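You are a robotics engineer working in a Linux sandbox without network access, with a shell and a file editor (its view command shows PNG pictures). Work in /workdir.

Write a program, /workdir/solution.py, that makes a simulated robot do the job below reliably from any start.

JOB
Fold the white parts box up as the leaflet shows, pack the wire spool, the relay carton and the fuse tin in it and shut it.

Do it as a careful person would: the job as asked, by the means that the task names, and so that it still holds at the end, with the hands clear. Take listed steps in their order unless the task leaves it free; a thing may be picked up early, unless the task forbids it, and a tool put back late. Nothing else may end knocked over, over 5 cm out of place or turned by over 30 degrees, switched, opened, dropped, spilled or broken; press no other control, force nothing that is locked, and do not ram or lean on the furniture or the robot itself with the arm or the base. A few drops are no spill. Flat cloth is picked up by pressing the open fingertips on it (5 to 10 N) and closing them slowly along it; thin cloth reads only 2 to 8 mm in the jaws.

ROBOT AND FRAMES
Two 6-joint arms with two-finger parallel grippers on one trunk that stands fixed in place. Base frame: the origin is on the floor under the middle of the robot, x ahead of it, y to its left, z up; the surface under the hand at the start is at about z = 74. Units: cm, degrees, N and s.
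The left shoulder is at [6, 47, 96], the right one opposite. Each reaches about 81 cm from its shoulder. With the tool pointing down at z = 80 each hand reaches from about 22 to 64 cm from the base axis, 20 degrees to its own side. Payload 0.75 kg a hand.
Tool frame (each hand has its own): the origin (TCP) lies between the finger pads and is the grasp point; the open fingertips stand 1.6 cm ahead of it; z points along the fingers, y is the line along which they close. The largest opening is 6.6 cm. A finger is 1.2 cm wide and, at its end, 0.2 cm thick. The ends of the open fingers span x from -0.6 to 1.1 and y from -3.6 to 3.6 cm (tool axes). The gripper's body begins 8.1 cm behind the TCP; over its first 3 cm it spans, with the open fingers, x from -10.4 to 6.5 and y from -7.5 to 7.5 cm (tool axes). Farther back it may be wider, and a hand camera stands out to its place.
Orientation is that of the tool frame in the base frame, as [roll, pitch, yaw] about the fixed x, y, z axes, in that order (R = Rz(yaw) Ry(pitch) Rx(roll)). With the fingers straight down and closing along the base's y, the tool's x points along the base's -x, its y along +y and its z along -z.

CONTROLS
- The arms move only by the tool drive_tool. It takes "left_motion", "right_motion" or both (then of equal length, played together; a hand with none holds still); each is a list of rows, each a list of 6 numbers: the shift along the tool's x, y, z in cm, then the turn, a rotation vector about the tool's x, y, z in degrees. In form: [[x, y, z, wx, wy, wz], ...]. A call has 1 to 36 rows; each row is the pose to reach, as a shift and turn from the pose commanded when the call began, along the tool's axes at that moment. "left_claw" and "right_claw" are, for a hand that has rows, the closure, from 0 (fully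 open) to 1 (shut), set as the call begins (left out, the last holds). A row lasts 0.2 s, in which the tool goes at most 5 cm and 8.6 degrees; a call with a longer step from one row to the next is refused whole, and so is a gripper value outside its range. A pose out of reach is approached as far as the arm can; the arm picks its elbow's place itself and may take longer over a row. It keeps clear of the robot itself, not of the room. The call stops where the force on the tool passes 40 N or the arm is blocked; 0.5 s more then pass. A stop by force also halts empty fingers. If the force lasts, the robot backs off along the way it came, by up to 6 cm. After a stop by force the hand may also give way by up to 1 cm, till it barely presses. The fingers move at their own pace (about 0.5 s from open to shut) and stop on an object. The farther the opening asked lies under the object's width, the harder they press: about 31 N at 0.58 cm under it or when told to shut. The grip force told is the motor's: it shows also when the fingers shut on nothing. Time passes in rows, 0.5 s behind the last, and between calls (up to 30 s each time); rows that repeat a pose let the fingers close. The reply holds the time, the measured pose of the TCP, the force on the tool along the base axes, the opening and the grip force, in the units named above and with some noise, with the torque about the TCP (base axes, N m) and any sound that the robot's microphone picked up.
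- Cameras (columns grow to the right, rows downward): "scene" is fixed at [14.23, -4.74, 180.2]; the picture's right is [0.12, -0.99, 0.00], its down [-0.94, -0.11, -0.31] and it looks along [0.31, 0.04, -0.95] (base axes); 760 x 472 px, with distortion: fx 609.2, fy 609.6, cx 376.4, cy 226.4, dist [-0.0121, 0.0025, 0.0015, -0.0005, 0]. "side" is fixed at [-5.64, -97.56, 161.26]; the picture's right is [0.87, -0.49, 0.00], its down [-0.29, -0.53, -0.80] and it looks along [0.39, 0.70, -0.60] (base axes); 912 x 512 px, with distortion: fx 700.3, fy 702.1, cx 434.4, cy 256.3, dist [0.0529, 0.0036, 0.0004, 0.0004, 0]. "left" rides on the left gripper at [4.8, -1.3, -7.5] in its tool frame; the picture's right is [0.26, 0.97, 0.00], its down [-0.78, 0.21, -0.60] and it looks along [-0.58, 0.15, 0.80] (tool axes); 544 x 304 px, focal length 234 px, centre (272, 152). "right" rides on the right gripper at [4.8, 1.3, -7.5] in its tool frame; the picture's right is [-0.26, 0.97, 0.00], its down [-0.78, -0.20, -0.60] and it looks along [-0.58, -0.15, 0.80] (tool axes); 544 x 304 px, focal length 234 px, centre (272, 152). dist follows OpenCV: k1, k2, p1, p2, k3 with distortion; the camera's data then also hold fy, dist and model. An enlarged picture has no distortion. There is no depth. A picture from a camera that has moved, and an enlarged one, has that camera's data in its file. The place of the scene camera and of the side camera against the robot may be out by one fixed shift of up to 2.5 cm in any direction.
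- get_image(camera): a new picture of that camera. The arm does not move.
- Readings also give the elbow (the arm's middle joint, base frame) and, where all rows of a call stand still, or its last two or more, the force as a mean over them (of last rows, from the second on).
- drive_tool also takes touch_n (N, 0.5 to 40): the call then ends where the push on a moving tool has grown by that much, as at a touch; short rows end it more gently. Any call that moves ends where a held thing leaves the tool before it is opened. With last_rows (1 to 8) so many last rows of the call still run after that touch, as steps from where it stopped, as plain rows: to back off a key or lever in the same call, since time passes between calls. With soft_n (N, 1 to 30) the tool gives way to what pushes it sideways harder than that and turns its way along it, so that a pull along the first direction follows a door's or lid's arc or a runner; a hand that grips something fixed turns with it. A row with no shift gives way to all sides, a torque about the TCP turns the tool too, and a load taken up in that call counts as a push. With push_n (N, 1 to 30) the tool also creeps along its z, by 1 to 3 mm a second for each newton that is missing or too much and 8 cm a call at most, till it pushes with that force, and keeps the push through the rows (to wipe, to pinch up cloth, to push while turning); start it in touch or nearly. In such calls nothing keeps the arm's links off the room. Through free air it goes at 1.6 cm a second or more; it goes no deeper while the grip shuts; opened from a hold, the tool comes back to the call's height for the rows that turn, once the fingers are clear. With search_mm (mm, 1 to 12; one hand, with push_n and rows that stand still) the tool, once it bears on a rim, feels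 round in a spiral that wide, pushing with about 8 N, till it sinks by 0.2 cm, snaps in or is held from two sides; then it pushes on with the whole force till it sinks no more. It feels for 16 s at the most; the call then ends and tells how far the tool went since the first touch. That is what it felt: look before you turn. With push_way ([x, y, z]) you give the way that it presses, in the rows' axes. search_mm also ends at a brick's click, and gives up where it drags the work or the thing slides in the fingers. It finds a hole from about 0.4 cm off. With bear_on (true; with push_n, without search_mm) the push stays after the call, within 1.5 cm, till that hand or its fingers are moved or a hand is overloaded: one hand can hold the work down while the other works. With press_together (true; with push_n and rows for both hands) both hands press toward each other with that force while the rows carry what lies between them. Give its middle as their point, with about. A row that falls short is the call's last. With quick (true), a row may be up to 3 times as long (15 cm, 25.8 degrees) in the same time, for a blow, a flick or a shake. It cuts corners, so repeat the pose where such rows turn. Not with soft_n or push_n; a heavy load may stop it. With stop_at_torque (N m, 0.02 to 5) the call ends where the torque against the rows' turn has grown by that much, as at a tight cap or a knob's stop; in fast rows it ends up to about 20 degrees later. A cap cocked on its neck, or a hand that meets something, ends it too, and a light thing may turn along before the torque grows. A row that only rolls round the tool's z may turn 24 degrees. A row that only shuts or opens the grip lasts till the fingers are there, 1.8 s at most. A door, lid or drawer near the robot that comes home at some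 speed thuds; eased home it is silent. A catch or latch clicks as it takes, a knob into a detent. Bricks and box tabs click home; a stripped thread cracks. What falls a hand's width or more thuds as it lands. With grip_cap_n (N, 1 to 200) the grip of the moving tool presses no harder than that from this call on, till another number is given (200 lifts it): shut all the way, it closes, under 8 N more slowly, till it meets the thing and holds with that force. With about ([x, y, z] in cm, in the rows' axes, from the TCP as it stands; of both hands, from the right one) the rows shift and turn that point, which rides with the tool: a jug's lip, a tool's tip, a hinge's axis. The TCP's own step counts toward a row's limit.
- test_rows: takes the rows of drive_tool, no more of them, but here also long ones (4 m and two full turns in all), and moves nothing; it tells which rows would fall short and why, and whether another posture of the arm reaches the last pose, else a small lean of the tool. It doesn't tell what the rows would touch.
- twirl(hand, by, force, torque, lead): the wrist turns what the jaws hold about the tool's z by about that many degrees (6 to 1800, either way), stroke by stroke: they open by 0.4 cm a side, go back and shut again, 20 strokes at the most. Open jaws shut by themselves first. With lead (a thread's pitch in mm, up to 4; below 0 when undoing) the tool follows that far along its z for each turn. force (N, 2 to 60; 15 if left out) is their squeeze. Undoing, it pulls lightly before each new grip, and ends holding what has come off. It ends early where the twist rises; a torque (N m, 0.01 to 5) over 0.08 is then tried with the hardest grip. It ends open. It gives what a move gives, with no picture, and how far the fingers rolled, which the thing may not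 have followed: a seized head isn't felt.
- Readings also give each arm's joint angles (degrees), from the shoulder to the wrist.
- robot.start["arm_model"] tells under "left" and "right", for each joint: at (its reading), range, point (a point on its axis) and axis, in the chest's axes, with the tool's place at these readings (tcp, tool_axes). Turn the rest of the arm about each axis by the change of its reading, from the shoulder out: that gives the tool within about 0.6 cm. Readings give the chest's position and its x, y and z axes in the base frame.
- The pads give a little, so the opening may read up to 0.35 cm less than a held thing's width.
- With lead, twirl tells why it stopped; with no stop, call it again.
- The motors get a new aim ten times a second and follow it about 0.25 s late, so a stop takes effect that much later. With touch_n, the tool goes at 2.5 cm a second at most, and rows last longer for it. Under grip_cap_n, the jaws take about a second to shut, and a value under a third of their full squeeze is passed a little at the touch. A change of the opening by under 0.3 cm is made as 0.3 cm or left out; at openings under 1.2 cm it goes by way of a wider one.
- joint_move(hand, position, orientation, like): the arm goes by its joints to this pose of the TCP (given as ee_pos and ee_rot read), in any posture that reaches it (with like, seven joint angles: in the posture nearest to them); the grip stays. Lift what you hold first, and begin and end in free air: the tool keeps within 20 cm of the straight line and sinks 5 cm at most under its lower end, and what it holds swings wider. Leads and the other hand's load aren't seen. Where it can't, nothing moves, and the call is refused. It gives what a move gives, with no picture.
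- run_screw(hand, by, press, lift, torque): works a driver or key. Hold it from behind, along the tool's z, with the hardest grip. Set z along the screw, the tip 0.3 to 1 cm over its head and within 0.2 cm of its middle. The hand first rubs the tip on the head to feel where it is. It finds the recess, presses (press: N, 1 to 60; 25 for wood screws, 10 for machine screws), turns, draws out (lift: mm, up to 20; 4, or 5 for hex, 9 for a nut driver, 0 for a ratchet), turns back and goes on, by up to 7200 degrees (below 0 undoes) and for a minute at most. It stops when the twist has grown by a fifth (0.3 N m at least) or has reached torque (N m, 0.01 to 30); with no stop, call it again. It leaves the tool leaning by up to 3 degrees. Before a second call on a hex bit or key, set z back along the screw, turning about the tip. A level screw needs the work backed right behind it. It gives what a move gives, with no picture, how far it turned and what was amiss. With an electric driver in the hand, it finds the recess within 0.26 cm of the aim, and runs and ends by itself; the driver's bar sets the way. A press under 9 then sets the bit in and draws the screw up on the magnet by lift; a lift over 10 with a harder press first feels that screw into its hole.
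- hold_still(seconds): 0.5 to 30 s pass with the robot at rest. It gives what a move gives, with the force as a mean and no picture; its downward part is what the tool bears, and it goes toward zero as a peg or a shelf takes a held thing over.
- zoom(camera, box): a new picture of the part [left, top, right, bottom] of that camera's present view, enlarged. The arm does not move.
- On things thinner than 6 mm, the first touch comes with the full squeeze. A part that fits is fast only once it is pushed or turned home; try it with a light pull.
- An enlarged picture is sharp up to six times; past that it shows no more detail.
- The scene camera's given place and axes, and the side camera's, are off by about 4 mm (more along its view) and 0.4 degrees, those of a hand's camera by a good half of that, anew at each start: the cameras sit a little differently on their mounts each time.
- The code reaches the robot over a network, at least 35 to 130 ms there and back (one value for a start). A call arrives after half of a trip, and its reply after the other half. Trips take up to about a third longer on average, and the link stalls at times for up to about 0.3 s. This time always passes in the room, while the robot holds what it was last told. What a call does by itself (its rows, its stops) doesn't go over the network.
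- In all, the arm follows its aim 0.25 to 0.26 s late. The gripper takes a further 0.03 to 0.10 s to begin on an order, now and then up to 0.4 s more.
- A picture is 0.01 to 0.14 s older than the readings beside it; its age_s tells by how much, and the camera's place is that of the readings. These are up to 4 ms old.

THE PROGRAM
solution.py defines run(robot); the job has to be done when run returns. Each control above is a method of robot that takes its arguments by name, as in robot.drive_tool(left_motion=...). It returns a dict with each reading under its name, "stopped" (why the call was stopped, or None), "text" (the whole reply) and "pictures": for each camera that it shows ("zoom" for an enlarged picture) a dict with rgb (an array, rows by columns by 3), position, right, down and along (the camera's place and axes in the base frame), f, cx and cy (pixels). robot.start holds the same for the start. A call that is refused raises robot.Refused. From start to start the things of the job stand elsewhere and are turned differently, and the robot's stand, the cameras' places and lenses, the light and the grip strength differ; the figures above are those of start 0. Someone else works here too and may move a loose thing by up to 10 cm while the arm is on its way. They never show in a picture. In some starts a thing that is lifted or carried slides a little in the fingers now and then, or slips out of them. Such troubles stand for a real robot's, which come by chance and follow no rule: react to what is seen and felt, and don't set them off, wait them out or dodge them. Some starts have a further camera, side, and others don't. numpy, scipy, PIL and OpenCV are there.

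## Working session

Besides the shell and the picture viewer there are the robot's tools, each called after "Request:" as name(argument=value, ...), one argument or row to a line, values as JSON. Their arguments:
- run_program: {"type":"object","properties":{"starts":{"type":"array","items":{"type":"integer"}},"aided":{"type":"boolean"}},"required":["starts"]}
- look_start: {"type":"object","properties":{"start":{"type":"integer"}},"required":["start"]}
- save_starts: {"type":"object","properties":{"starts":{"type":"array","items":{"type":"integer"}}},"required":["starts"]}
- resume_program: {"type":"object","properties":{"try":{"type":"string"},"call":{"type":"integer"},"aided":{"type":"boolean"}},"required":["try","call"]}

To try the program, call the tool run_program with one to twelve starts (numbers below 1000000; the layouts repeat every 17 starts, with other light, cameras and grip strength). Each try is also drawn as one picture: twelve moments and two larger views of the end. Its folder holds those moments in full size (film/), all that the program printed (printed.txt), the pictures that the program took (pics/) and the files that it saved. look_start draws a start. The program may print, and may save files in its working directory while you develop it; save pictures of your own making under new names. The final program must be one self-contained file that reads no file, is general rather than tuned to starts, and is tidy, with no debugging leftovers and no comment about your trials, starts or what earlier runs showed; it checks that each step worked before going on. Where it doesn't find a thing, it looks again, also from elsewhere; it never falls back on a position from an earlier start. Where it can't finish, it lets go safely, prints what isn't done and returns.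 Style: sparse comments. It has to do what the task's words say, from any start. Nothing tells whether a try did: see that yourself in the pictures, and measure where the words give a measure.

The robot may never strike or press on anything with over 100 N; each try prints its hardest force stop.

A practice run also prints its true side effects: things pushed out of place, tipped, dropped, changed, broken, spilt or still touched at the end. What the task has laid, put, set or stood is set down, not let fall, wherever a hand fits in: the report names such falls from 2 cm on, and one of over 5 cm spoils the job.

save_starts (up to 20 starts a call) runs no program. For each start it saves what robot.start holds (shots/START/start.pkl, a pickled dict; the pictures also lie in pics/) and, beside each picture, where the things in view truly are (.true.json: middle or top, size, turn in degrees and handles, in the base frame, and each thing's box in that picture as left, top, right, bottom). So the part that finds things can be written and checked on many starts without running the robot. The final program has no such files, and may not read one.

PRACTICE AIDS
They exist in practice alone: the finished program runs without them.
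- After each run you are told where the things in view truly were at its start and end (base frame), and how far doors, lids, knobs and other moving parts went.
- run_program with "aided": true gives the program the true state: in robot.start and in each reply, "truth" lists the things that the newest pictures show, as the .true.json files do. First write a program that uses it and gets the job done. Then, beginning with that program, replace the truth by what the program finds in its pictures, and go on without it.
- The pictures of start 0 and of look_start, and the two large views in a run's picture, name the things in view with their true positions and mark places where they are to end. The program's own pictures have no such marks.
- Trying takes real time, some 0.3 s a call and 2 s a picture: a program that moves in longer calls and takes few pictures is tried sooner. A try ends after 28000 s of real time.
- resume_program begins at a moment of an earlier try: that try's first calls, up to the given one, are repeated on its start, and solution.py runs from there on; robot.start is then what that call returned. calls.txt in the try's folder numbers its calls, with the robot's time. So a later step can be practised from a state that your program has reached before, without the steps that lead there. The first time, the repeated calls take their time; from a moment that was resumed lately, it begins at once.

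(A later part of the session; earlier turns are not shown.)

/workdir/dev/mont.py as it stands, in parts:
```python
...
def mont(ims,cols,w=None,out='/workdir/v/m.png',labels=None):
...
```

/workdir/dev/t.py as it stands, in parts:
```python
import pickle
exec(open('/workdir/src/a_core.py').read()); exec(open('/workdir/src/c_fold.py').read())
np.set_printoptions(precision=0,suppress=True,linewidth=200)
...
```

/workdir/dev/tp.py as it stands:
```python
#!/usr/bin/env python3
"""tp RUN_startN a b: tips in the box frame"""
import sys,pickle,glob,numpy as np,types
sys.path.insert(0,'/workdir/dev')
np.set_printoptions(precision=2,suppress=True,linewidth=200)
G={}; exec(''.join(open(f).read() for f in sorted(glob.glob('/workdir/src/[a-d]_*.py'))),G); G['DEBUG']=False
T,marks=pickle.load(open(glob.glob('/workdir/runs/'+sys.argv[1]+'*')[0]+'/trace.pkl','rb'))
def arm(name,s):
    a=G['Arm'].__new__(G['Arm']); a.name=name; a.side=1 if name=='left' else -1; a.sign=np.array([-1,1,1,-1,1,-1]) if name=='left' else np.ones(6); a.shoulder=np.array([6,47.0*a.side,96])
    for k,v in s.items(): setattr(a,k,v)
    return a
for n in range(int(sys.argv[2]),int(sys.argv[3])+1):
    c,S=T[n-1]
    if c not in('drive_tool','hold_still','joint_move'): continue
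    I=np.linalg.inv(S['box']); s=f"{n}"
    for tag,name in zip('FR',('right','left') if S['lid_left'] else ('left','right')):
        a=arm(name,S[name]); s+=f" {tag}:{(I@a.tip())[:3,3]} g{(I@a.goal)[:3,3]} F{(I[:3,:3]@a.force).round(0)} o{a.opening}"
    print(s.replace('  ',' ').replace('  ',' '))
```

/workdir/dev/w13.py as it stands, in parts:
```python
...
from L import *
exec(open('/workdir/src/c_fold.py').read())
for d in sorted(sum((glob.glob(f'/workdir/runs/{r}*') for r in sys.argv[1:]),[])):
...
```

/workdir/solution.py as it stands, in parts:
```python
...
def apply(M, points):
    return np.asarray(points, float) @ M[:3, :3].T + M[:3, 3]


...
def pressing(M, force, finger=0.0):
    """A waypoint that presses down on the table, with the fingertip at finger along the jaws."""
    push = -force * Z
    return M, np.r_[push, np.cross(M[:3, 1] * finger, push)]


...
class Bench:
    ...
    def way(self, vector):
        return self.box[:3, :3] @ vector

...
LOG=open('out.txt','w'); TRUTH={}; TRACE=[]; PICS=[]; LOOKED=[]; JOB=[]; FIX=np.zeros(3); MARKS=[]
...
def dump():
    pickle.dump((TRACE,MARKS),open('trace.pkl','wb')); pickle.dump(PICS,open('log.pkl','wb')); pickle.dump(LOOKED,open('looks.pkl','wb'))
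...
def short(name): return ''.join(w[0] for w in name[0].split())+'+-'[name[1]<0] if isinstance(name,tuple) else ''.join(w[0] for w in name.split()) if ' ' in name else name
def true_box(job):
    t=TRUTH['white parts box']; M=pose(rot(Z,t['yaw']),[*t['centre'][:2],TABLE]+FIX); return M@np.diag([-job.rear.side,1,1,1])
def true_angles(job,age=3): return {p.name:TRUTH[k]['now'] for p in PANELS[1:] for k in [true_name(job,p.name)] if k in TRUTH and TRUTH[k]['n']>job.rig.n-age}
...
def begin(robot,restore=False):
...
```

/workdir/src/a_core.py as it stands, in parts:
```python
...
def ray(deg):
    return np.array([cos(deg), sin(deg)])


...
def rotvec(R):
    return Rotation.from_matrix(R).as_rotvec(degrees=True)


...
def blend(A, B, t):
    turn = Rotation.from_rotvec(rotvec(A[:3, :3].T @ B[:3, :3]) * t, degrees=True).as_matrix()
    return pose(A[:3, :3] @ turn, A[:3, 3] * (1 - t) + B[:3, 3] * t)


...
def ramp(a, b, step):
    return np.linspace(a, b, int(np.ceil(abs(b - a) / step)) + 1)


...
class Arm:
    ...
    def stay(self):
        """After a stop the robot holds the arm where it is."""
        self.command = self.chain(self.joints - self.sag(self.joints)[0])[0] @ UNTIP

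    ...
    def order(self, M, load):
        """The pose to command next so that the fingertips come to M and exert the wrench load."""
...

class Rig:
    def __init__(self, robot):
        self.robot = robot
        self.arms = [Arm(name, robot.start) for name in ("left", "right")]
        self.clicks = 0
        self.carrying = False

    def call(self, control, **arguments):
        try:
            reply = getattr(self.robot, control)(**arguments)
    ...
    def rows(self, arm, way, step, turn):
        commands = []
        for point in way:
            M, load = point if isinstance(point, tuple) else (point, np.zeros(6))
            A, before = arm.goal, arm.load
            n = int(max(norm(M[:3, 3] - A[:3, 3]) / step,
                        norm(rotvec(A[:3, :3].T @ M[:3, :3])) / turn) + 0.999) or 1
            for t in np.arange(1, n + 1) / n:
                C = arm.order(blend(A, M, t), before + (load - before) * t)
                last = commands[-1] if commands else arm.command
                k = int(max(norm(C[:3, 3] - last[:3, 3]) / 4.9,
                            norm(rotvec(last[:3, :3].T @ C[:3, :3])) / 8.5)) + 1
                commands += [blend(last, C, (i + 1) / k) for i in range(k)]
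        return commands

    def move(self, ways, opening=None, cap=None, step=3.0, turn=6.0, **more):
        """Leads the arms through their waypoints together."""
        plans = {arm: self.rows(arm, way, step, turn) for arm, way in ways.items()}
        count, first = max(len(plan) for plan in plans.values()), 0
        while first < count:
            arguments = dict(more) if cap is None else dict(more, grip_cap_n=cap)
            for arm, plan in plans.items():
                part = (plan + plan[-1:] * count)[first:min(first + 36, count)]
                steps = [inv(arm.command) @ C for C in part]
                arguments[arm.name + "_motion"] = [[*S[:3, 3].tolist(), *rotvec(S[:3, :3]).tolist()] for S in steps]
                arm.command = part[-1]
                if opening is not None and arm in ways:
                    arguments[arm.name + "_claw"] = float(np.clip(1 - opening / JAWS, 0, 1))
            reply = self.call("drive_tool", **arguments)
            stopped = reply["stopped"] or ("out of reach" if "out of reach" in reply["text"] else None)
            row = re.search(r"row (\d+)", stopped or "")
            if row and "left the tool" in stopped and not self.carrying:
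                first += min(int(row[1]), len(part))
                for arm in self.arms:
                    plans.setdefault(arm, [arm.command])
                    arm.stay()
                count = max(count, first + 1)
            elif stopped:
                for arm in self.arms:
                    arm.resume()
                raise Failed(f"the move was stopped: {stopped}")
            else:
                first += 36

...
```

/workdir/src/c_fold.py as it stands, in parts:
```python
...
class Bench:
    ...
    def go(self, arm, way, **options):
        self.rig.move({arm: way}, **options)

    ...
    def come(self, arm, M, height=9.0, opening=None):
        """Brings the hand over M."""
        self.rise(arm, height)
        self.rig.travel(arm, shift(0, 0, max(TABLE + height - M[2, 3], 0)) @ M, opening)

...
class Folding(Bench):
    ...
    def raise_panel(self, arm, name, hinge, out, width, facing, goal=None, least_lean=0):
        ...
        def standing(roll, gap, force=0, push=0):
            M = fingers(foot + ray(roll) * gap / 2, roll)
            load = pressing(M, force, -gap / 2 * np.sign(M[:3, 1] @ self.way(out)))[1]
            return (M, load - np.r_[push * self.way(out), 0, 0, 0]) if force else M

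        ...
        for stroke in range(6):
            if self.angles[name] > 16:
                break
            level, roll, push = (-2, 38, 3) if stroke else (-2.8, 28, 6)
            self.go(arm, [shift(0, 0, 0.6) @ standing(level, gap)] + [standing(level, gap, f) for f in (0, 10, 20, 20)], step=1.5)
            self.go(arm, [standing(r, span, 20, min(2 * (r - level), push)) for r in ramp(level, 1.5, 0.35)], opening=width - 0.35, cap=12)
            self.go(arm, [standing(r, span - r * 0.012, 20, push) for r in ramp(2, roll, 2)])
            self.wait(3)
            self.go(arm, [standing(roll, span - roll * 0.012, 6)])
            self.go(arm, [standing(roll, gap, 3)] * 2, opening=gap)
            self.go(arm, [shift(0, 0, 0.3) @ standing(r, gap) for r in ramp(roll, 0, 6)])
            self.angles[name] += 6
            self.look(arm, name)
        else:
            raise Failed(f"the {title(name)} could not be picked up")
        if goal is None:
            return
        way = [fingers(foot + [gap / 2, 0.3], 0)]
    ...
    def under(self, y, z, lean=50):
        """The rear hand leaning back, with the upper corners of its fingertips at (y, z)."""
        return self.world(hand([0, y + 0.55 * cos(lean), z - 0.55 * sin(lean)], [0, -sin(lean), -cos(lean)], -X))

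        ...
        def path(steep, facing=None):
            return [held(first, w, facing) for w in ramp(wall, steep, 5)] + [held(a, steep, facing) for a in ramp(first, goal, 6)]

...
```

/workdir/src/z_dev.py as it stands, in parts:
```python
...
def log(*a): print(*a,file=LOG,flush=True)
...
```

View /workdir/v/m.png

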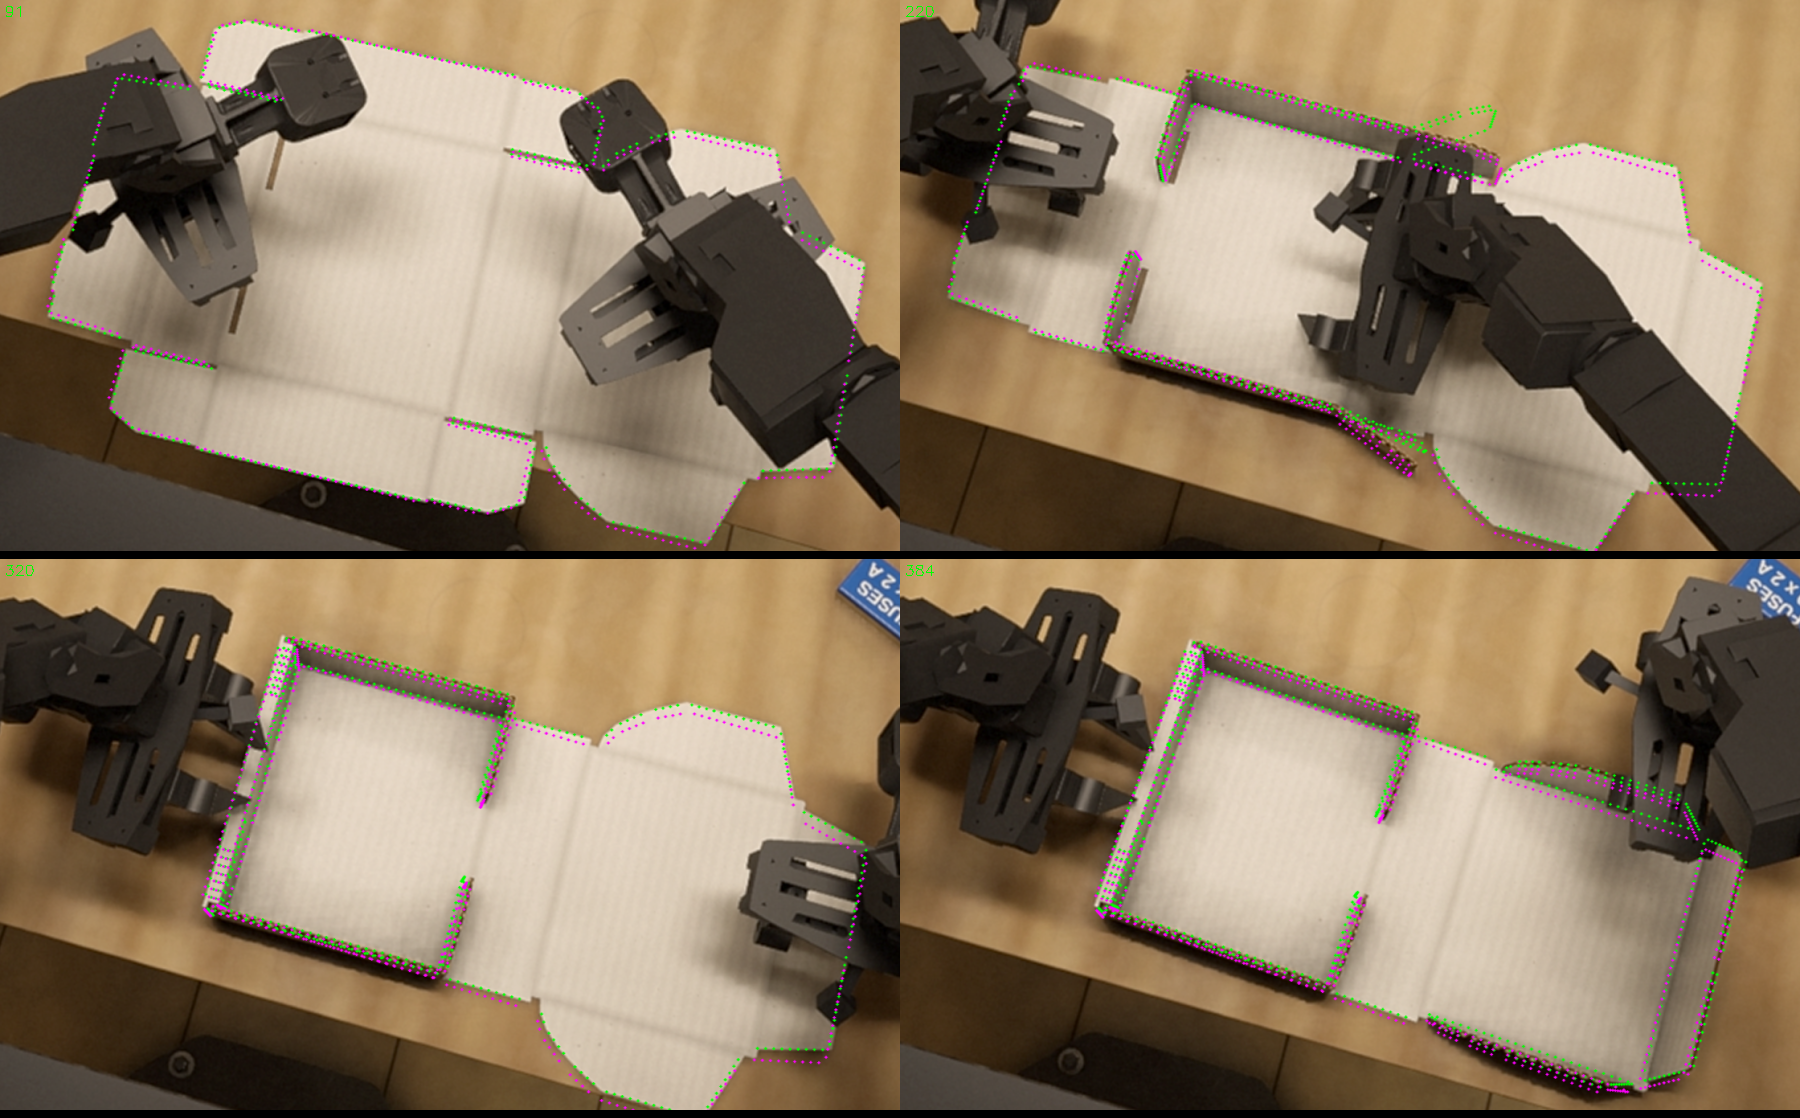

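```bash
cd /workdir; python3 dev/tp.py 056_start28 331 335 | cut -c1-200;python3 dev/tp.py 056_start28 377 384 | cut -c1-200; echo; grep -E "^\[13" runs/056_start27/out.txt;  python3 dev/tp.py 056_start27 $(grep -oE "^\[13 [a-z ]*n[0-9]+" runs/056_start27/out.txt | grep -oE "[0-9]+$" | awk '{print $1+1, $1+8}') | cut -c1-200; dev/m 056_start28 3 600 1 335 340 352 376 384 405; python3 - <<'E'
import pickle,numpy as np
np.set_printoptions(precision=2,suppress=True,linewidth=200)
for s in (27,28,30):
    T,m=pickle.load(open(f'/workdir/runs/056_start{s}/trace.pkl','rb')); S=T[60][1]
    for h in('left','right'): print(s,h,S[h]['offset'],S[h]['base'][:3,3],S[h]['error'])
E
```

```text
331 F:[ 0.34 -7.48 5.67] g[ 0.06 -6.98 5.92] F[-0. -1. 22.] o3.05 R:[-0.08 29.24 8.03] g[ 0.07 29.37 8. ] F[ 0. -1. -2.] o5.91
332 F:[ 0.34 -7.49 5.67] g[ 0.06 -6.98 5.92] F[ 1. -2. 21.] o3.05 R:[ 0.09 33.85 7.96] g[-0. 33.85 8. ] F[-1. -0. 1.] o2.91
333 F:[ 0.32 -7.52 5.67] g[ 0.06 -6.98 5.92] F[ 0. -2. 22.] o3.05 R:[-0.24 12.97 18.88] g[-0. 4.71 18.29] F[2. 2. 1.] o2.91
334 F:[ 0.32 -7.52 5.67] g[ 0.06 -6.98 5.92] F[ 0. -1. 22.] o3.05 R:[ 0.11 4.77 18.48] g[-0. 4.71 18.29] F[3. 2. 1.] o2.91
335 F:[ 0.32 -7.52 5.67] g[ 0.06 -6.98 5.92] F[ 0. -0. 21.] o3.05 R:[-0. 4.64 18.54] g[-0. 4.71 18.29] F[ 2. 2. -0.] o2.91
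377 F:[ 0.35 -8.27 5.28] g[ 0.02 -7.64 5.92] F[ 0. 0. 17.] o3.05 R:[-7.78 21.56 8.95] g[-7.75 21.5 9. ] F[ 4. 3. -0.] o5.01
378 F:[ 0.35 -8.27 5.28] g[ 0.02 -7.64 5.92] F[ 1. 0. 17.] o3.05 R:[-7.75 21.64 3.45] g[-7.75 21.5 3.47] F[-2. 0. 2.] o5.01
379 F:[ 0.44 -8.26 5.28] g[ 0.02 -7.64 5.92] F[-1. 0. 18.] o3.02 R:[-4.24 22.1 1.34] g[-3.75 21.5 1.12] F[-4. 1. 6.] o2.35
380 F:[ 0.44 -8.27 5.27] g[ 0.02 -7.64 5.92] F[-0. 0. 17.] o3.05 R:[-4.08 22.07 1.23] g[-3.75 21.5 1.12] F[-4. 2. 7.] o2.35
381 F:[ 0.45 -8.28 5.27] g[ 0.02 -7.64 5.92] F[-1. -1. 19.] o3.02 R:[-7.71 21.52 9.4 ] g[-7.75 21.5 9.47] F[ 0. -1. -2.] o5.04
383 F:[ 0.45 -8.28 5.27] g[ 0.02 -7.64 5.92] F[-0. 0. 20.] o3.05 R:[-7.71 21.55 9.49] g[-7.75 21.5 9.47] F[ 0. 0. -2.] o5.04

[13 wings creased n404 t940] 412:s58R4 w-98 | 
405 F:[ 0.05 -8.24 5.15] g[-0.14 -7.29 5.92] F[ 0. -0. 17.] o3.07 R:[-7.67 21.69 9.01] g[-7.75 21.5 9. ] F[ 2. 2. -0.] o4.99
406 F:[ 0.05 -8.24 5.15] g[-0.14 -7.29 5.92] F[-1. -1. 17.] o3.07 R:[-7.6 21.65 3.43] g[-7.75 21.5 3.47] F[-1. -0. 0.] o4.99
407 F:[ 0.1 -8.25 5.12] g[-0.14 -7.29 5.92] F[-1. -0. 17.] o3.04 R:[-3.58 21.68 1.09] g[-3.75 21.5 1.12] F[-1. 2. 5.] o2.42
408 F:[ 0.1 -8.25 5.12] g[-0.14 -7.29 5.92] F[-1. -1. 18.] o3.04 R:[-3.51 21.67 0.92] g[-3.75 21.5 1.12] F[-1. 0. 4.] o2.47
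409 F:[ 0.11 -8.25 5.09] g[-0.14 -7.29 5.92] F[-1. 0. 17.] o3.04 R:[-7.67 21.33 9.23] g[-7.75 21.5 9.47] F[ 0. -0. -2.] o4.97
411 F:[ 0.11 -8.25 5.09] g[-0.14 -7.29 5.92] F[-1. -0. 17.] o3.04 R:[-7.67 21.35 9.28] g[-7.75 21.5 9.47] F[-1. -1. -3.] o4.97
5
27 left [-0.41 -0.3   0.14  0.96 -0.97  4.94] [-0.36  0.09  0.02] [-0.07 -0.1   0.09  0.03  0.23  0.07]
27 right [-0.53 -0.35  0.15  2.36 -1.06  2.67] [-0.23 -0.08  0.02] [ 0.04 -0.03 -0.45  0.1   0.03  0.16]
28 left [-0.59  0.01  0.7  -0.8  -0.16  5.16] [0.61 0.07 0.  ] [-0.08  0.06 -0.3  -0.26 -0.03 -0.19]
28 right [ 0.25 -0.43  0.2   1.59 -4.01  0.03] [-0.69 -0.2   0.02] [-0.2   0.12 -0.01  0.13  0.    0.01]
30 left [-1.11 -0.12 -0.3   4.19 -0.88 -6.01] [-0.06  0.08 -0.  ] [-0.11 -0.02 -0.29 -0.09  0.04 -0.11]
30 right [ 0.36  0.02 -0.02 -1.6  -1.6  -0.46] [-0.31 -0.12 -0.05] [-0.07  0.44 -0.04 -0.13 -0.07  0.05]
```

View /workdir/v/m.png

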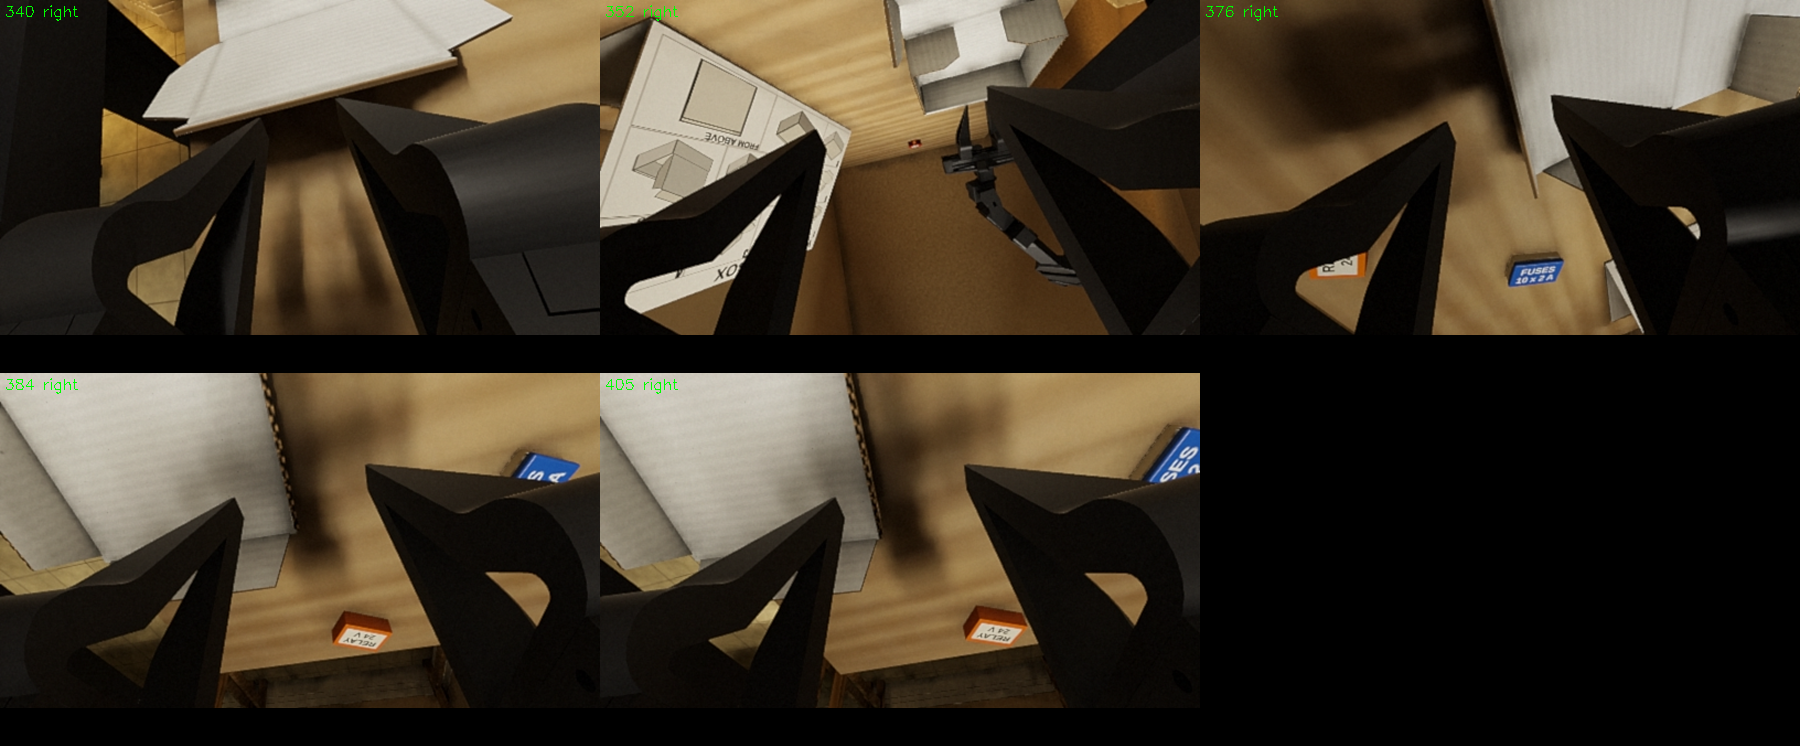

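```bash
cd /workdir; python3 - <<'E'
import pickle,numpy as np,cv2,sys
sys.path.insert(0,'dev'); from mont import mont
P=pickle.load(open('runs/056_start28/log.pkl','rb')); ims=[];lab=[]
for p in P:
    if p['n'] in (264,336,338,374,382,430):
        q=p['pic']; im=q['rgb'][...,::-1]
        if not p['zoom']:
            B=p['arms']['box']; d=np.array(B[:3,3])+[0,-4,4]-q['position']; u=int(q['cx']+q['f']*d@q['right']/(d@q['along'])); v=int(q['cy']+q['f']*d@q['down']/(d@q['along'])); im=im[v-75:v+75,u-120:u+120]
        ims.append(np.ascontiguousarray(im)); lab.append(p['n'])
    if 330<=p['n']<=432:
        T=p['truth']; print(p['n'],p['cam'],{k.replace('lid ','')[:7]:t.get('now',(t['centre'],t['yaw'],t['tilt'])) for k,t in T.items() if t['n']==p['n'] and k in('white parts box','back wall','lid','left lid wing')})
mont(ims,3,600,labels=lab)
E
```

```text
Traceback (most recent call last):
  File "<stdin>", line 11, in <module>
KeyError: 'yaw'
```

View /workdir/v/m.png

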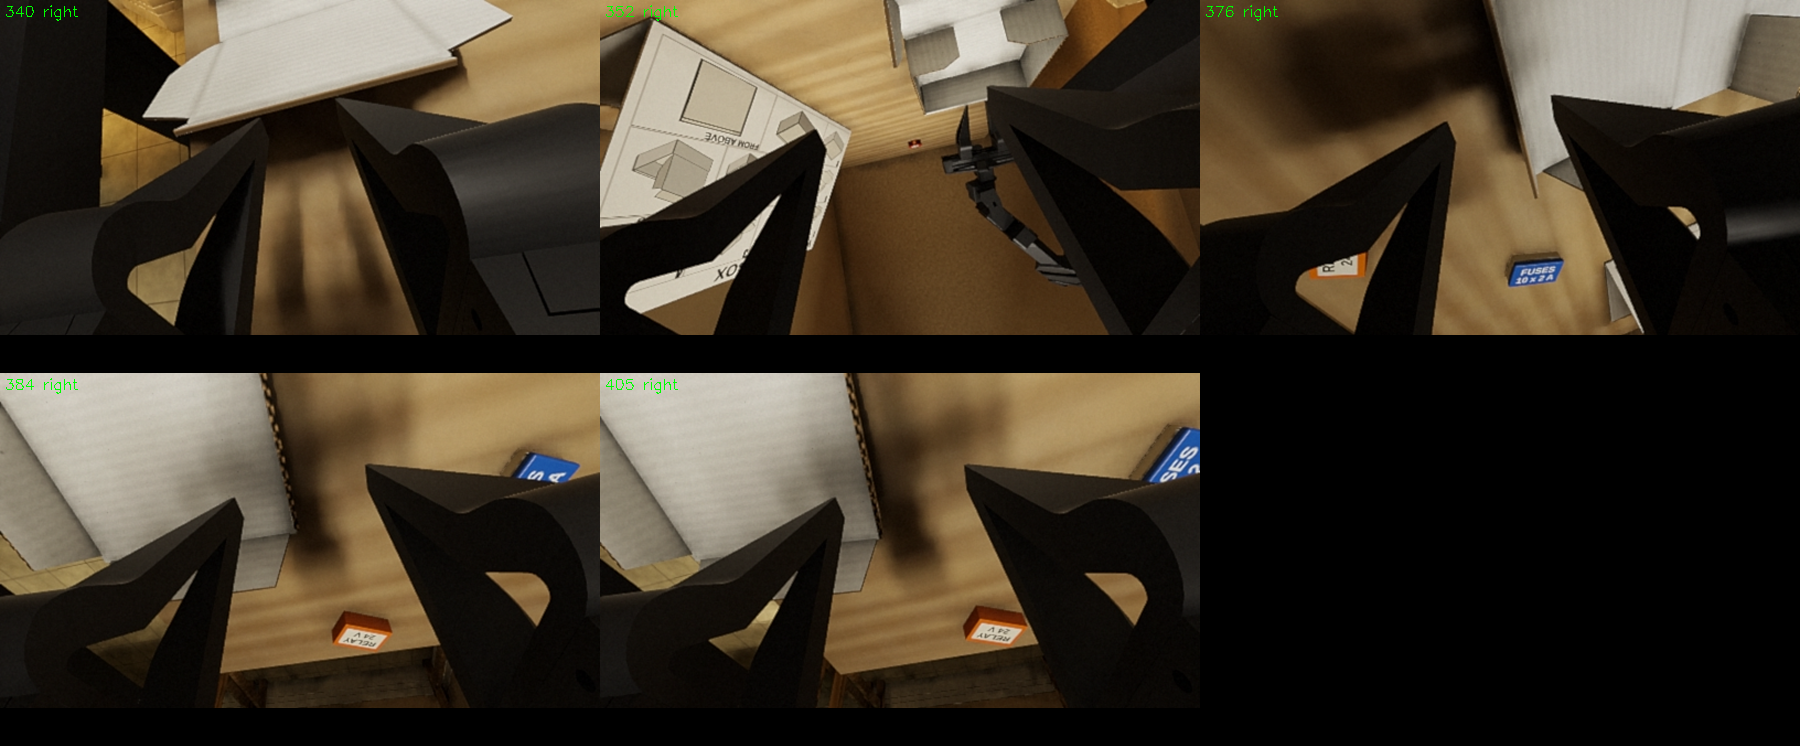

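```bash
cd /workdir; python3 - <<'E'
import pickle,numpy as np,cv2,sys
sys.path.insert(0,'dev'); from mont import mont
P=pickle.load(open('runs/056_start28/log.pkl','rb')); ims=[];lab=[]
for p in P:
    if p['n'] in (336,338,430):
        q=p['pic']; im=q['rgb'][...,::-1]
        if not p['zoom']:
            B=p['arms']['box']; d=np.array(B[:3,3])+[0,-4,4]-q['position']; u=int(q['cx']+q['f']*d@q['right']/(d@q['along'])); v=int(q['cy']+q['f']*d@q['down']/(d@q['along'])); im=im[v-60:v+60,u-96:u+96]
        ims.append(np.ascontiguousarray(im)); lab.append(p['n'])
    if 328<=p['n']<=432 and p['cam']=='scene':
        T=p['truth']; print(p['n'],{k.replace('lid ','')[:7]:t['now'] if 'now' in t else (t['centre'][:2],t['yaw'],t['tilt']) for k,t in T.items() if t['n']==p['n'] and k in('white parts box','back wall','lid','left lid wing')})
mont(ims,3,500,labels=lab)
E
```

```text
328 {'white p': ([37.3, -3.0], -180.0, 0), 'lid': 0.5, 'left wi': 0.2}
338 {'white p': ([37.4, -2.9], -180.0, 0), 'lid': 30.1}
350 {'white p': ([37.0, -3.9], -179.0, 1), 'left wi': 81.3}
362 {'white p': ([37.4, -3.9], -180.0, 4)}
365 {'white p': ([37.3, -3.8], -180.0, 1)}
374 {'white p': ([37.4, -3.7], -179.0, 0), 'lid': 7.4, 'left wi': 81.2}
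382 {'white p': ([36.7, -3.7], 177.0, 0), 'lid': 6.9, 'left wi': 81.3}
394 {'white p': ([36.1, -3.5], 177.0, 0), 'lid': 10.9, 'left wi': 81.3}
403 {'white p': ([35.2, -3.6], 171.0, 0), 'lid': 5.9, 'left wi': 81.3}
415 {'white p': ([34.9, -3.5], 172.0, 0), 'lid': 12.1, 'back wa': 1.8, 'left wi': 81.3}
421 {'white p': ([35.7, -4.0], 178.0, 0), 'back wa': 2.0, 'left wi': 81.3}
430 {'white p': ([34.6, -3.9], 172.0, 0), 'lid': 5.9, 'left wi': 81.3}
```

```bash
cd /workdir; python3 - <<'E'
import pickle,numpy as np,cv2,sys
P=pickle.load(open('runs/056_start28/log.pkl','rb'))
for p in P:
    if 330<=p['n']<=340:
        T=p['truth']; print(p['n'],p['cam'],{k.replace('lid ','')[:9]:t['now'] if 'now' in t else (t['centre'],t.get('tilt')) for k,t in T.items() if t['n']==p['n']})
E
```

```text
Traceback (most recent call last):
  File "<stdin>", line 5, in <module>
KeyError: 'centre'
```

View /workdir/v/m.png

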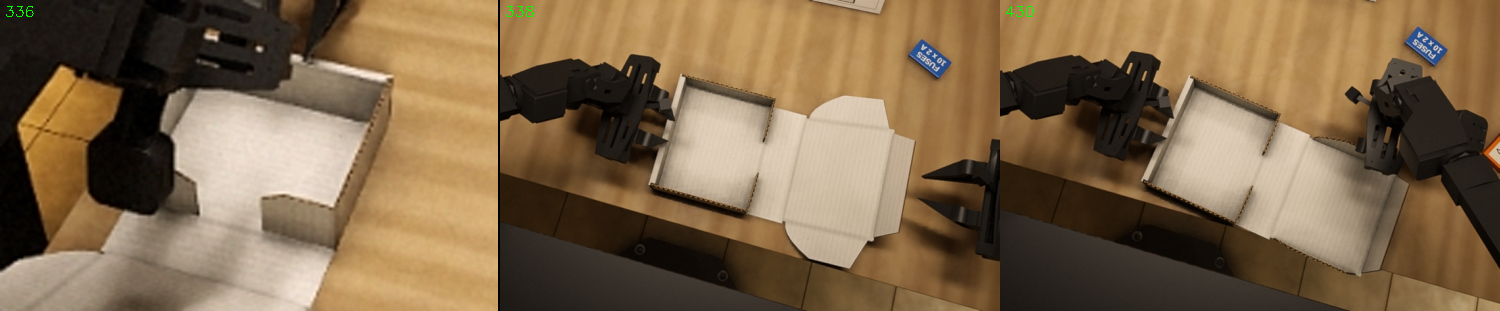

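```bash
cd /workdir; grep -ho "back up[^|]*| [^|]*" runs/056_*/out.txt | sed 's/e\[.*op [0-9.]* |//' | cut -c1-110; python3 - <<'E'
def sub(p,a,b):
    s=open('src/'+p).read(); assert s.count(a)==1,(p,a,s.count(a)); open('src/'+p,'w').write(s.replace(a,b))
sub('c_fold.py','''            self.go(arm, [standing(roll, span - roll * 0.012, 6)])
''','''            eased = min(arm.opening + 0.4, gap)
            self.go(arm, [standing(roll, eased, 6)], opening=eased)
''')
sub('a_core.py','''                C = arm.order(blend(A, M, t), before + (load - before) * t)
                last = commands[-1] if commands else arm.command
                k = int(max(norm(C[:3, 3] - last[:3, 3]) / 4.9,
                            norm(rotvec(last[:3, :3].T @ C[:3, :3])) / 8.5)) + 1
                commands += [blend(last, C, (i + 1) / k) for i in range(k)]
''','''                C = arm.order(blend(A, M, t), before + (load - before) * t)
                commands += bridge(commands[-1] if commands else arm.command, C)
''')
sub('a_core.py','''class Rig:
''','''def bridge(A, B, least=1):
    """Commands from A to B that keep within a row's limits."""
    count = max(int(max(norm(B[:3, 3] - A[:3, 3]) / 4.9, norm(rotvec(A[:3, :3].T @ B[:3, :3])) / 8.5)) + 1, least)
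    return [blend(A, B, (i + 1) / count) for i in range(count)]


class Rig:
''')
sub('a_core.py','''                first += min(int(row[1]), len(part))
                for arm in self.arms:
                    plans.setdefault(arm, [arm.command])
                    arm.stay()
                count = max(count, first + 1)
''','''                first += min(int(row[1]), len(part))
                for arm in self.arms:
                    plan = plans.get(arm, [arm.command])
                    rest = plan[min(first, len(plan) - 1):]
                    arm.stay()
                    plans[arm] = bridge(arm.command, rest[0], 3) + rest[1:]
                count, first = max(len(plan) for plan in plans.values()), 0
''')
E
dev/at 056_start28 330; dev/mk 9 10; cat >> solution.py <<'E'

def probe(job,tag):
    for c in ('side','left','scene'): job.rig.call('get_image',camera=c)
    A=true_angles(job,4); t=TRUTH['white parts box']; print(tag,{short(k):v for k,v in A.items() if k in('back wall','lid','flap') or k[0]=='back ear'},t['tilt'],file=LOG,flush=True)
def run(robot):
    self=begin(robot,True); arm=self.rear
    try:
        self.come(arm, self.under(33.5, 1.1), 8, 3); self.go(arm,[self.under(33.5, 1.1), self.under(30.8, 1.1)],step=1.5); probe(self,0)
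        for a in ramp(4,52,6):
            self.go(arm,[self.under(*([7.66, 0] + np.interp(a, (4, 40, 100), (23.1, 21.5, 19)) * ray(a)))],step=1.5); probe(self,a)
    finally: dump()
E
```

```text
back up: tilt 2 s+=90 s-=89 wt=85 iw=94 lid=13 flap=26  346:s67 bw43 lid0 flap25 
back up: s+=90 wt=86 iw=94 lid=14 flap=32  370:s63 bw42 lid0 flap32 
back up: be+=88 be-=90 lid=30  340:s55R4 e0.5 bw26 lid1(30)BAD flap32(27) 
back up: tilt 2 s+=90 wt=87 iw=93 lid=12 flap=26  380:s69 bw42 lid1 flap22 
back up: tilt 2 s+=89 lid=13 flap=30  354:s74 bw43 lid0 flap28 
back up: tilt 2 s-=89 iw=94 lid=12 flap=26  355:s67 bw43 lid0 flap22(26) 
back up: wt=85 iw=94 lid=14 flap=35  343:s62 bw42 lid0 flap35 
back up: tilt 2 s+=89 s-=89 wt=86 iw=94 lid=13 flap=24  337:s68 bw44 lid0 flap20(24) 
056_start28 call 330
```

Request:
resume_program(
  try="056_start28",
  call=330,
  aided=true,
)

```text
start 28: the program ran to its end; ended at 723 s after 46 calls; force stops 0; side effects: parcel roll is still touched; parcel flap is still touched; picture: runs/057_start28/film.png
truly, at the start (base frame, cm): white parts box middle [38.0, 6.2, 74.1], turned -156.0 degrees; wire spool middle [51.5, 46.2, 74.9], turned 62.0 degrees; white parts box inside top [38.1, 6.0, 74.3], turned -156.0 degrees; relay carton middle [51.2, -39.6, 74.9], turned 133.0 degrees; fuse tin middle [60.4, -32.9, 74.8], turned 64.0 degrees; white parts box wall top middle [32.6, 18.3, 74.1], turned to -0.0 degrees (shut 90.0, open 0.0); white parts box front wall middle [33.8, 15.6, 74.1], turned to -0.0 degrees (shut 90.0, open 0.0); white parts box inner wall middle [31.4, 21.0, 74.1], turned to -0.0 degrees (shut 90.0, open 0.0); white parts box left front ear middle [44.2, 20.1, 74.1], turned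 to -0.0 degrees (shut 90.0, open 0.0); white parts box right lid wing middle [36.9, -16.7, 74.1], turned to 0.0 degrees (shut 90.0, open 0.0); white parts box left side middle [48.4, 10.7, 74.1], turned to -0.0 degrees (shut 90.0, open 0.0); white parts box right front ear middle [23.5, 11.0, 74.1], turned to -0.0 degrees (shut 90.0, open 0.0); white parts box right back ear middle [31.8, -7.8, 74.1], turned to 0.0 degrees (shut 90.0, open 0.0); white parts box lid middle [46.1, -12.2, 74.1], turned to 0.0 degrees (shut 90.0, open 0.0); white parts box lid flap middle [49.9, -20.8, 74.1], turned to 0.0 degrees (shut 90.0, open 0.0); white parts box right side middle [27.7, 1.6, 74.1], turned to -0.0 degrees (shut 90.0, open 0.0)
truly, at the end (base frame, cm): white parts box middle [37.4, -3.0, 74.1], turned -179.0 degrees; wire spool middle [51.5, 46.2, 74.9], turned 62.0 degrees; white parts box inside top [37.4, -3.2, 74.3], turned -179.0 degrees; relay carton middle [46.9, -47.6, 74.9], turned 149.0 degrees; fuse tin middle [60.4, -32.9, 74.8], turned 64.0 degrees; white parts box wall top middle [37.3, 4.3, 79.5], turned to 87.1 degrees (shut 90.0, open 0.0); white parts box lid flap middle [37.8, -24.2, 88.4], turned to 55.7 degrees (shut 90.0, open 0.0); white parts box front wall middle [37.3, 4.6, 76.8], turned to 90.5 degrees (shut 90.0, open 0.0); white parts box inner wall middle [37.3, 3.9, 76.9], turned to 92.1 degrees (shut 90.0, open 0.0); white parts box lid middle [37.7, -20.4, 80.8], turned to 39.8 degrees (shut 90.0, open 0.0); white parts box right side middle [28.8, -3.2, 76.8], turned to 90.1 degrees (shut 90.0, open 0.0); white parts box left side middle [46.1, -2.8, 76.8], turned to 89.6 degrees (shut 90.0, open 0.0); white parts box right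 lid wing middle [27.5, -20.7, 81.0], turned to 0.4 degrees (shut 90.0, open 0.0); white parts box left lid wing middle [48.0, -20.4, 81.0], turned to 0.2 degrees (shut 90.0, open 0.0); white parts box left back ear middle [43.3, -10.2, 76.8], turned to 90.5 degrees (shut 90.0, open 0.0); white parts box right back ear middle [31.9, -10.6, 76.8], turned to 85.6 degrees (shut 90.0, open 0.0)
truly, parts that move: white parts box wall top turns from 90 (shut) to 0 (open) degrees: -0 at the start, -1.1 to 89.8 on the way, 87.1 at the end; white parts box front wall turns from 90 (shut) to 0 (open) degrees: -0 at the start, -0.2 to 90.6 on the way, 90.5 at the end; white parts box inner wall turns from 90 (shut) to 0 (open) degrees: -0 at the start, -0 to 124.4 on the way, 92.1 at the end; white parts box left front ear turns from 90 (shut) to 0 (open) degrees: -0 at the start, -14.4 to 148.2 on the way, 89.6 at the end; white parts box right lid wing turns from 90 (shut) to 0 (open) degrees: 0 at the start, 0 to 0.4 on the way, 0.4 at the end; white parts box left side turns from 90 (shut) to 0 (open) degrees: -0 at the start, -0 to 141.6 on the way, 89.6 at the end; white parts box right front ear turns from 90 (shut) to 0 (open) degrees: -0 at the start, -42.2 to 147.8 on the way, 89.6 at the end; white parts box right back ear turns from 90 (shut) to 0 (open) degrees: 0 at the start, -42.1 to 144.1 on the way, 85.6 at the end
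```

```bash
cd /workdir; cat runs/057_start28/out.txt
```

```text
0 {'be+': 85.6, 'be-': 90.5, 'lid': -0.1, 'flap': 14.1} 0
4.0 {'be+': 85.6, 'be-': 90.5, 'lid': -0.1, 'flap': 19.4} 0
10.0 {'be+': 85.6, 'be-': 90.5, 'lid': 4.0, 'flap': 35.5} 0
16.0 {'be+': 85.6, 'be-': 90.5, 'lid': 7.9, 'flap': 41.4} 0
22.0 {'be+': 85.6, 'be-': 90.5, 'lid': 10.5, 'flap': 50.2} 0
28.0 {'be+': 85.6, 'be-': 90.5, 'lid': 13.0, 'flap': 52.5} 0
34.0 {'be+': 85.6, 'be-': 90.5, 'lid': 17.8, 'flap': 59.3} 0
40.0 {'be+': 85.6, 'be-': 90.5, 'lid': 23.1, 'flap': 60.6} 0
46.0 {'be+': 85.6, 'be-': 90.5, 'lid': 31.7, 'flap': 57.7} 0
52.0 {'be+': 85.6, 'be-': 90.5, 'lid': 39.8, 'flap': 55.7} 0
```

```bash
cd /workdir; dev/mk 9 10; cat >> solution.py <<'E'

def probe(job,tag):
    for c in ('side',): job.rig.call('get_image',camera=c)
    A=true_angles(job,4); t=TRUTH['lid']; p=apply(inv(true_box(job)),np.array(t['centre'])+FIX); l=t['now']
    w=min(np.arange(-5,100,0.5),key=lambda w:norm([7.66,0.15]+5.3*ray(w)+7.15*ray(w+l)-p[1:]))
    print(round(tag),'w',w,{short(k):v for k,v in A.items() if k in('back wall','lid','flap')},(job.way(np.eye(3)).T@job.rear.force).round(1),file=LOG,flush=True)
def run(robot):
    self=begin(robot,True); arm=self.rear; self.rig.call('get_image',camera='scene')
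    try:
        self.come(arm, self.under(33.5, 1.1), 8, 3); self.go(arm,[self.under(33.5, 1.1), self.under(30, 1.1)],step=1.5); probe(self,0)
        self.go(arm,[self.under(28, 1.3)],step=1.5); probe(self,1)
        for a in ramp(8,56,6):
            self.go(arm,[self.under(*([7.66, 0] + np.interp(a, (8, 45), (17.8, 19)) * ray(a)))],step=1.5); probe(self,a)
    finally: dump()
E
```

```text
(no output)
```

Request:
resume_program(
  try="056_start28",
  call=330,
  aided=true,
)

```text
start 28: the program ran to its end; ended at 723 s after 29 calls; force stops 0; side effects: parcel roll is still touched; picture: runs/058_start28/film.png
truly, at the start (base frame, cm): white parts box middle [38.0, 6.2, 74.1], turned -156.0 degrees; wire spool middle [51.5, 46.2, 74.9], turned 62.0 degrees; white parts box inside top [38.1, 6.0, 74.3], turned -156.0 degrees; relay carton middle [51.2, -39.6, 74.9], turned 133.0 degrees; fuse tin middle [60.4, -32.9, 74.8], turned 64.0 degrees; white parts box wall top middle [32.6, 18.3, 74.1], turned to -0.0 degrees (shut 90.0, open 0.0); white parts box front wall middle [33.8, 15.6, 74.1], turned to -0.0 degrees (shut 90.0, open 0.0); white parts box inner wall middle [31.4, 21.0, 74.1], turned to -0.0 degrees (shut 90.0, open 0.0); white parts box left front ear middle [44.2, 20.1, 74.1], turned to -0.0 degrees (shut 90.0, open 0.0); white parts box right lid wing middle [36.9, -16.7, 74.1], turned to 0.0 degrees (shut 90.0, open 0.0); white parts box left side middle [48.4, 10.7, 74.1], turned to -0.0 degrees (shut 90.0, open 0.0); white parts box right front ear middle [23.5, 11.0, 74.1], turned to -0.0 degrees (shut 90.0, open 0.0); white parts box right back ear middle [31.8, -7.8, 74.1], turned to 0.0 degrees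 (shut 90.0, open 0.0); white parts box lid middle [46.1, -12.2, 74.1], turned to 0.0 degrees (shut 90.0, open 0.0); white parts box lid flap middle [49.9, -20.8, 74.1], turned to 0.0 degrees (shut 90.0, open 0.0); white parts box right side middle [27.7, 1.6, 74.1], turned to -0.0 degrees (shut 90.0, open 0.0)
truly, at the end (base frame, cm): white parts box middle [38.5, -1.7, 74.1], turned 179.0 degrees; wire spool middle [51.5, 46.2, 74.9], turned 62.0 degrees; white parts box inside top [38.5, -1.9, 74.3], turned 179.0 degrees; relay carton middle [46.9, -47.6, 74.9], turned 149.0 degrees; fuse tin middle [60.4, -32.9, 74.8], turned 64.0 degrees; white parts box wall top middle [38.6, 5.6, 79.5], turned to 87.1 degrees (shut 90.0, open 0.0); white parts box front wall middle [38.7, 5.9, 76.8], turned to 90.5 degrees (shut 90.0, open 0.0); white parts box inner wall middle [38.6, 5.2, 76.9], turned to 92.1 degrees (shut 90.0, open 0.0); white parts box right side middle [29.9, -1.5, 76.8], turned to 90.1 degrees (shut 90.0, open 0.0); white parts box left side middle [47.2, -1.8, 76.8], turned to 89.6 degrees (shut 90.0, open 0.0); white parts box lid middle [38.2, -21.8, 74.2], turned to -0.0 degrees (shut 90.0, open 0.0); white parts box lid flap middle [38.0, -30.3, 75.9], turned to 50.7 degrees (shut 90.0, open 0.0); white parts box left back ear middle [44.1, -9.1, 76.8], turned to 90.4 degrees (shut 90.0, open 0.0); white parts box right back ear middle [32.7, -9.1, 76.8], turned to 85.6 degrees (shut 90.0, open 0.0); white parts box right lid wing middle [28.0, -22.0, 74.2], turned to 0.4 degrees (shut 90.0, open 0.0); white parts box left lid wing middle [48.4, -22.3, 74.2], turned to 0.2 degrees (shut 90.0, open 0.0)
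truly, parts that move: white parts box wall top turns from 90 (shut) to 0 (open) degrees: -0 at the start, -0 to 87.2 on the way, 87.1 at the end; white parts box front wall turns from 90 (shut) to 0 (open) degrees: -0 at the start, -0 to 90.6 on the way, 90.5 at the end; white parts box inner wall turns from 90 (shut) to 0 (open) degrees: -0 at the start, -0 to 92.1 on the way, 92.1 at the end; white parts box left front ear turns from 90 (shut) to 0 (open) degrees: -0 at the start, -0 to -0 on the way, -0 at the end; white parts box right lid wing turns from 90 (shut) to 0 (open) degrees: 0 at the start, 0 to 0.4 on the way, 0.4 at the end; white parts box left side turns from 90 (shut) to 0 (open) degrees: -0 at the start, -0 to 89.6 on the way, 89.6 at the end; white parts box right front ear turns from 90 (shut) to 0 (open) degrees: -0 at the start, -0 to -0 on the way, -0 at the end; white parts box right back ear turns from 90 (shut) to 0 (open) degrees: 0 at the start, 0 to 85.7 on the way, 85.6 at the end
```

```bash
cd /workdir; cat runs/058_start28/out.txt
```

```text
0 w 0.5 {'lid': -0.2, 'flap': 12.5} [ 1.5 14.8  1.7]
1 w 0.5 {'lid': -0.3, 'flap': 14.5} [ 1.5 21.9  3.4]
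8 w 0.0 {'lid': -0.1, 'flap': 45.4} [ 6.  28.1 18.9]
14 w 0.0 {'lid': -0.0, 'flap': 98.6} [-2.5  2.2 -0.3]
20 w 1.5 {'lid': 3.8, 'flap': 96.1} [-2.2  1.9 -1.8]
26 w 5.0 {'lid': 6.3, 'flap': 92.7} [-3.2  2.  -2.1]
32 w 0.0 {'lid': -0.0, 'flap': 50.7} [ 0.9  0.3 -2.3]
38 w 0.0 {'lid': -0.0, 'flap': 50.7} [-0.  -0.1 -2. ]
44 w 0.0 {'lid': -0.0, 'flap': 50.7} [ 0.1  0.4 -2. ]
50 w 0.0 {'lid': -0.0, 'flap': 50.7} [-0.2  0.7 -2.3]
56 w 0.0 {'lid': -0.0, 'flap': 50.7} [ 0.2  0.7 -2.2]
```

```bash
cd /workdir; python3 - <<'E'
s=open('solution.py').read(); i=s.index("        self.come(arm, self.under(33.5, 1.1), 8, 3); self.go(arm,[self.under(33.5, 1.1), self.under(30, 1.1)]")
s=s[:i]+'''        self.come(arm, self.under(33.5, 0.78, 45), 8, 3); self.go(arm,[self.under(33.5, 1.5, 45)]+[pressing(self.under(y, 0.78, 45),4) for y in (33.5,33.5,32,30.8)],step=1.0); probe(self,0)
        for a in list(ramp(4,40,6))+[52,64,80,100]:
            self.go(arm,[self.under(*([7.66, 0] + np.interp(a, (4, 16, 100), (22, 19.5, 18.5)) * ray(a)))],step=1.5); probe(self,a)
    finally: dump()
'''
open('solution.py','w').write(s)
E
```

```text
(no output)
```

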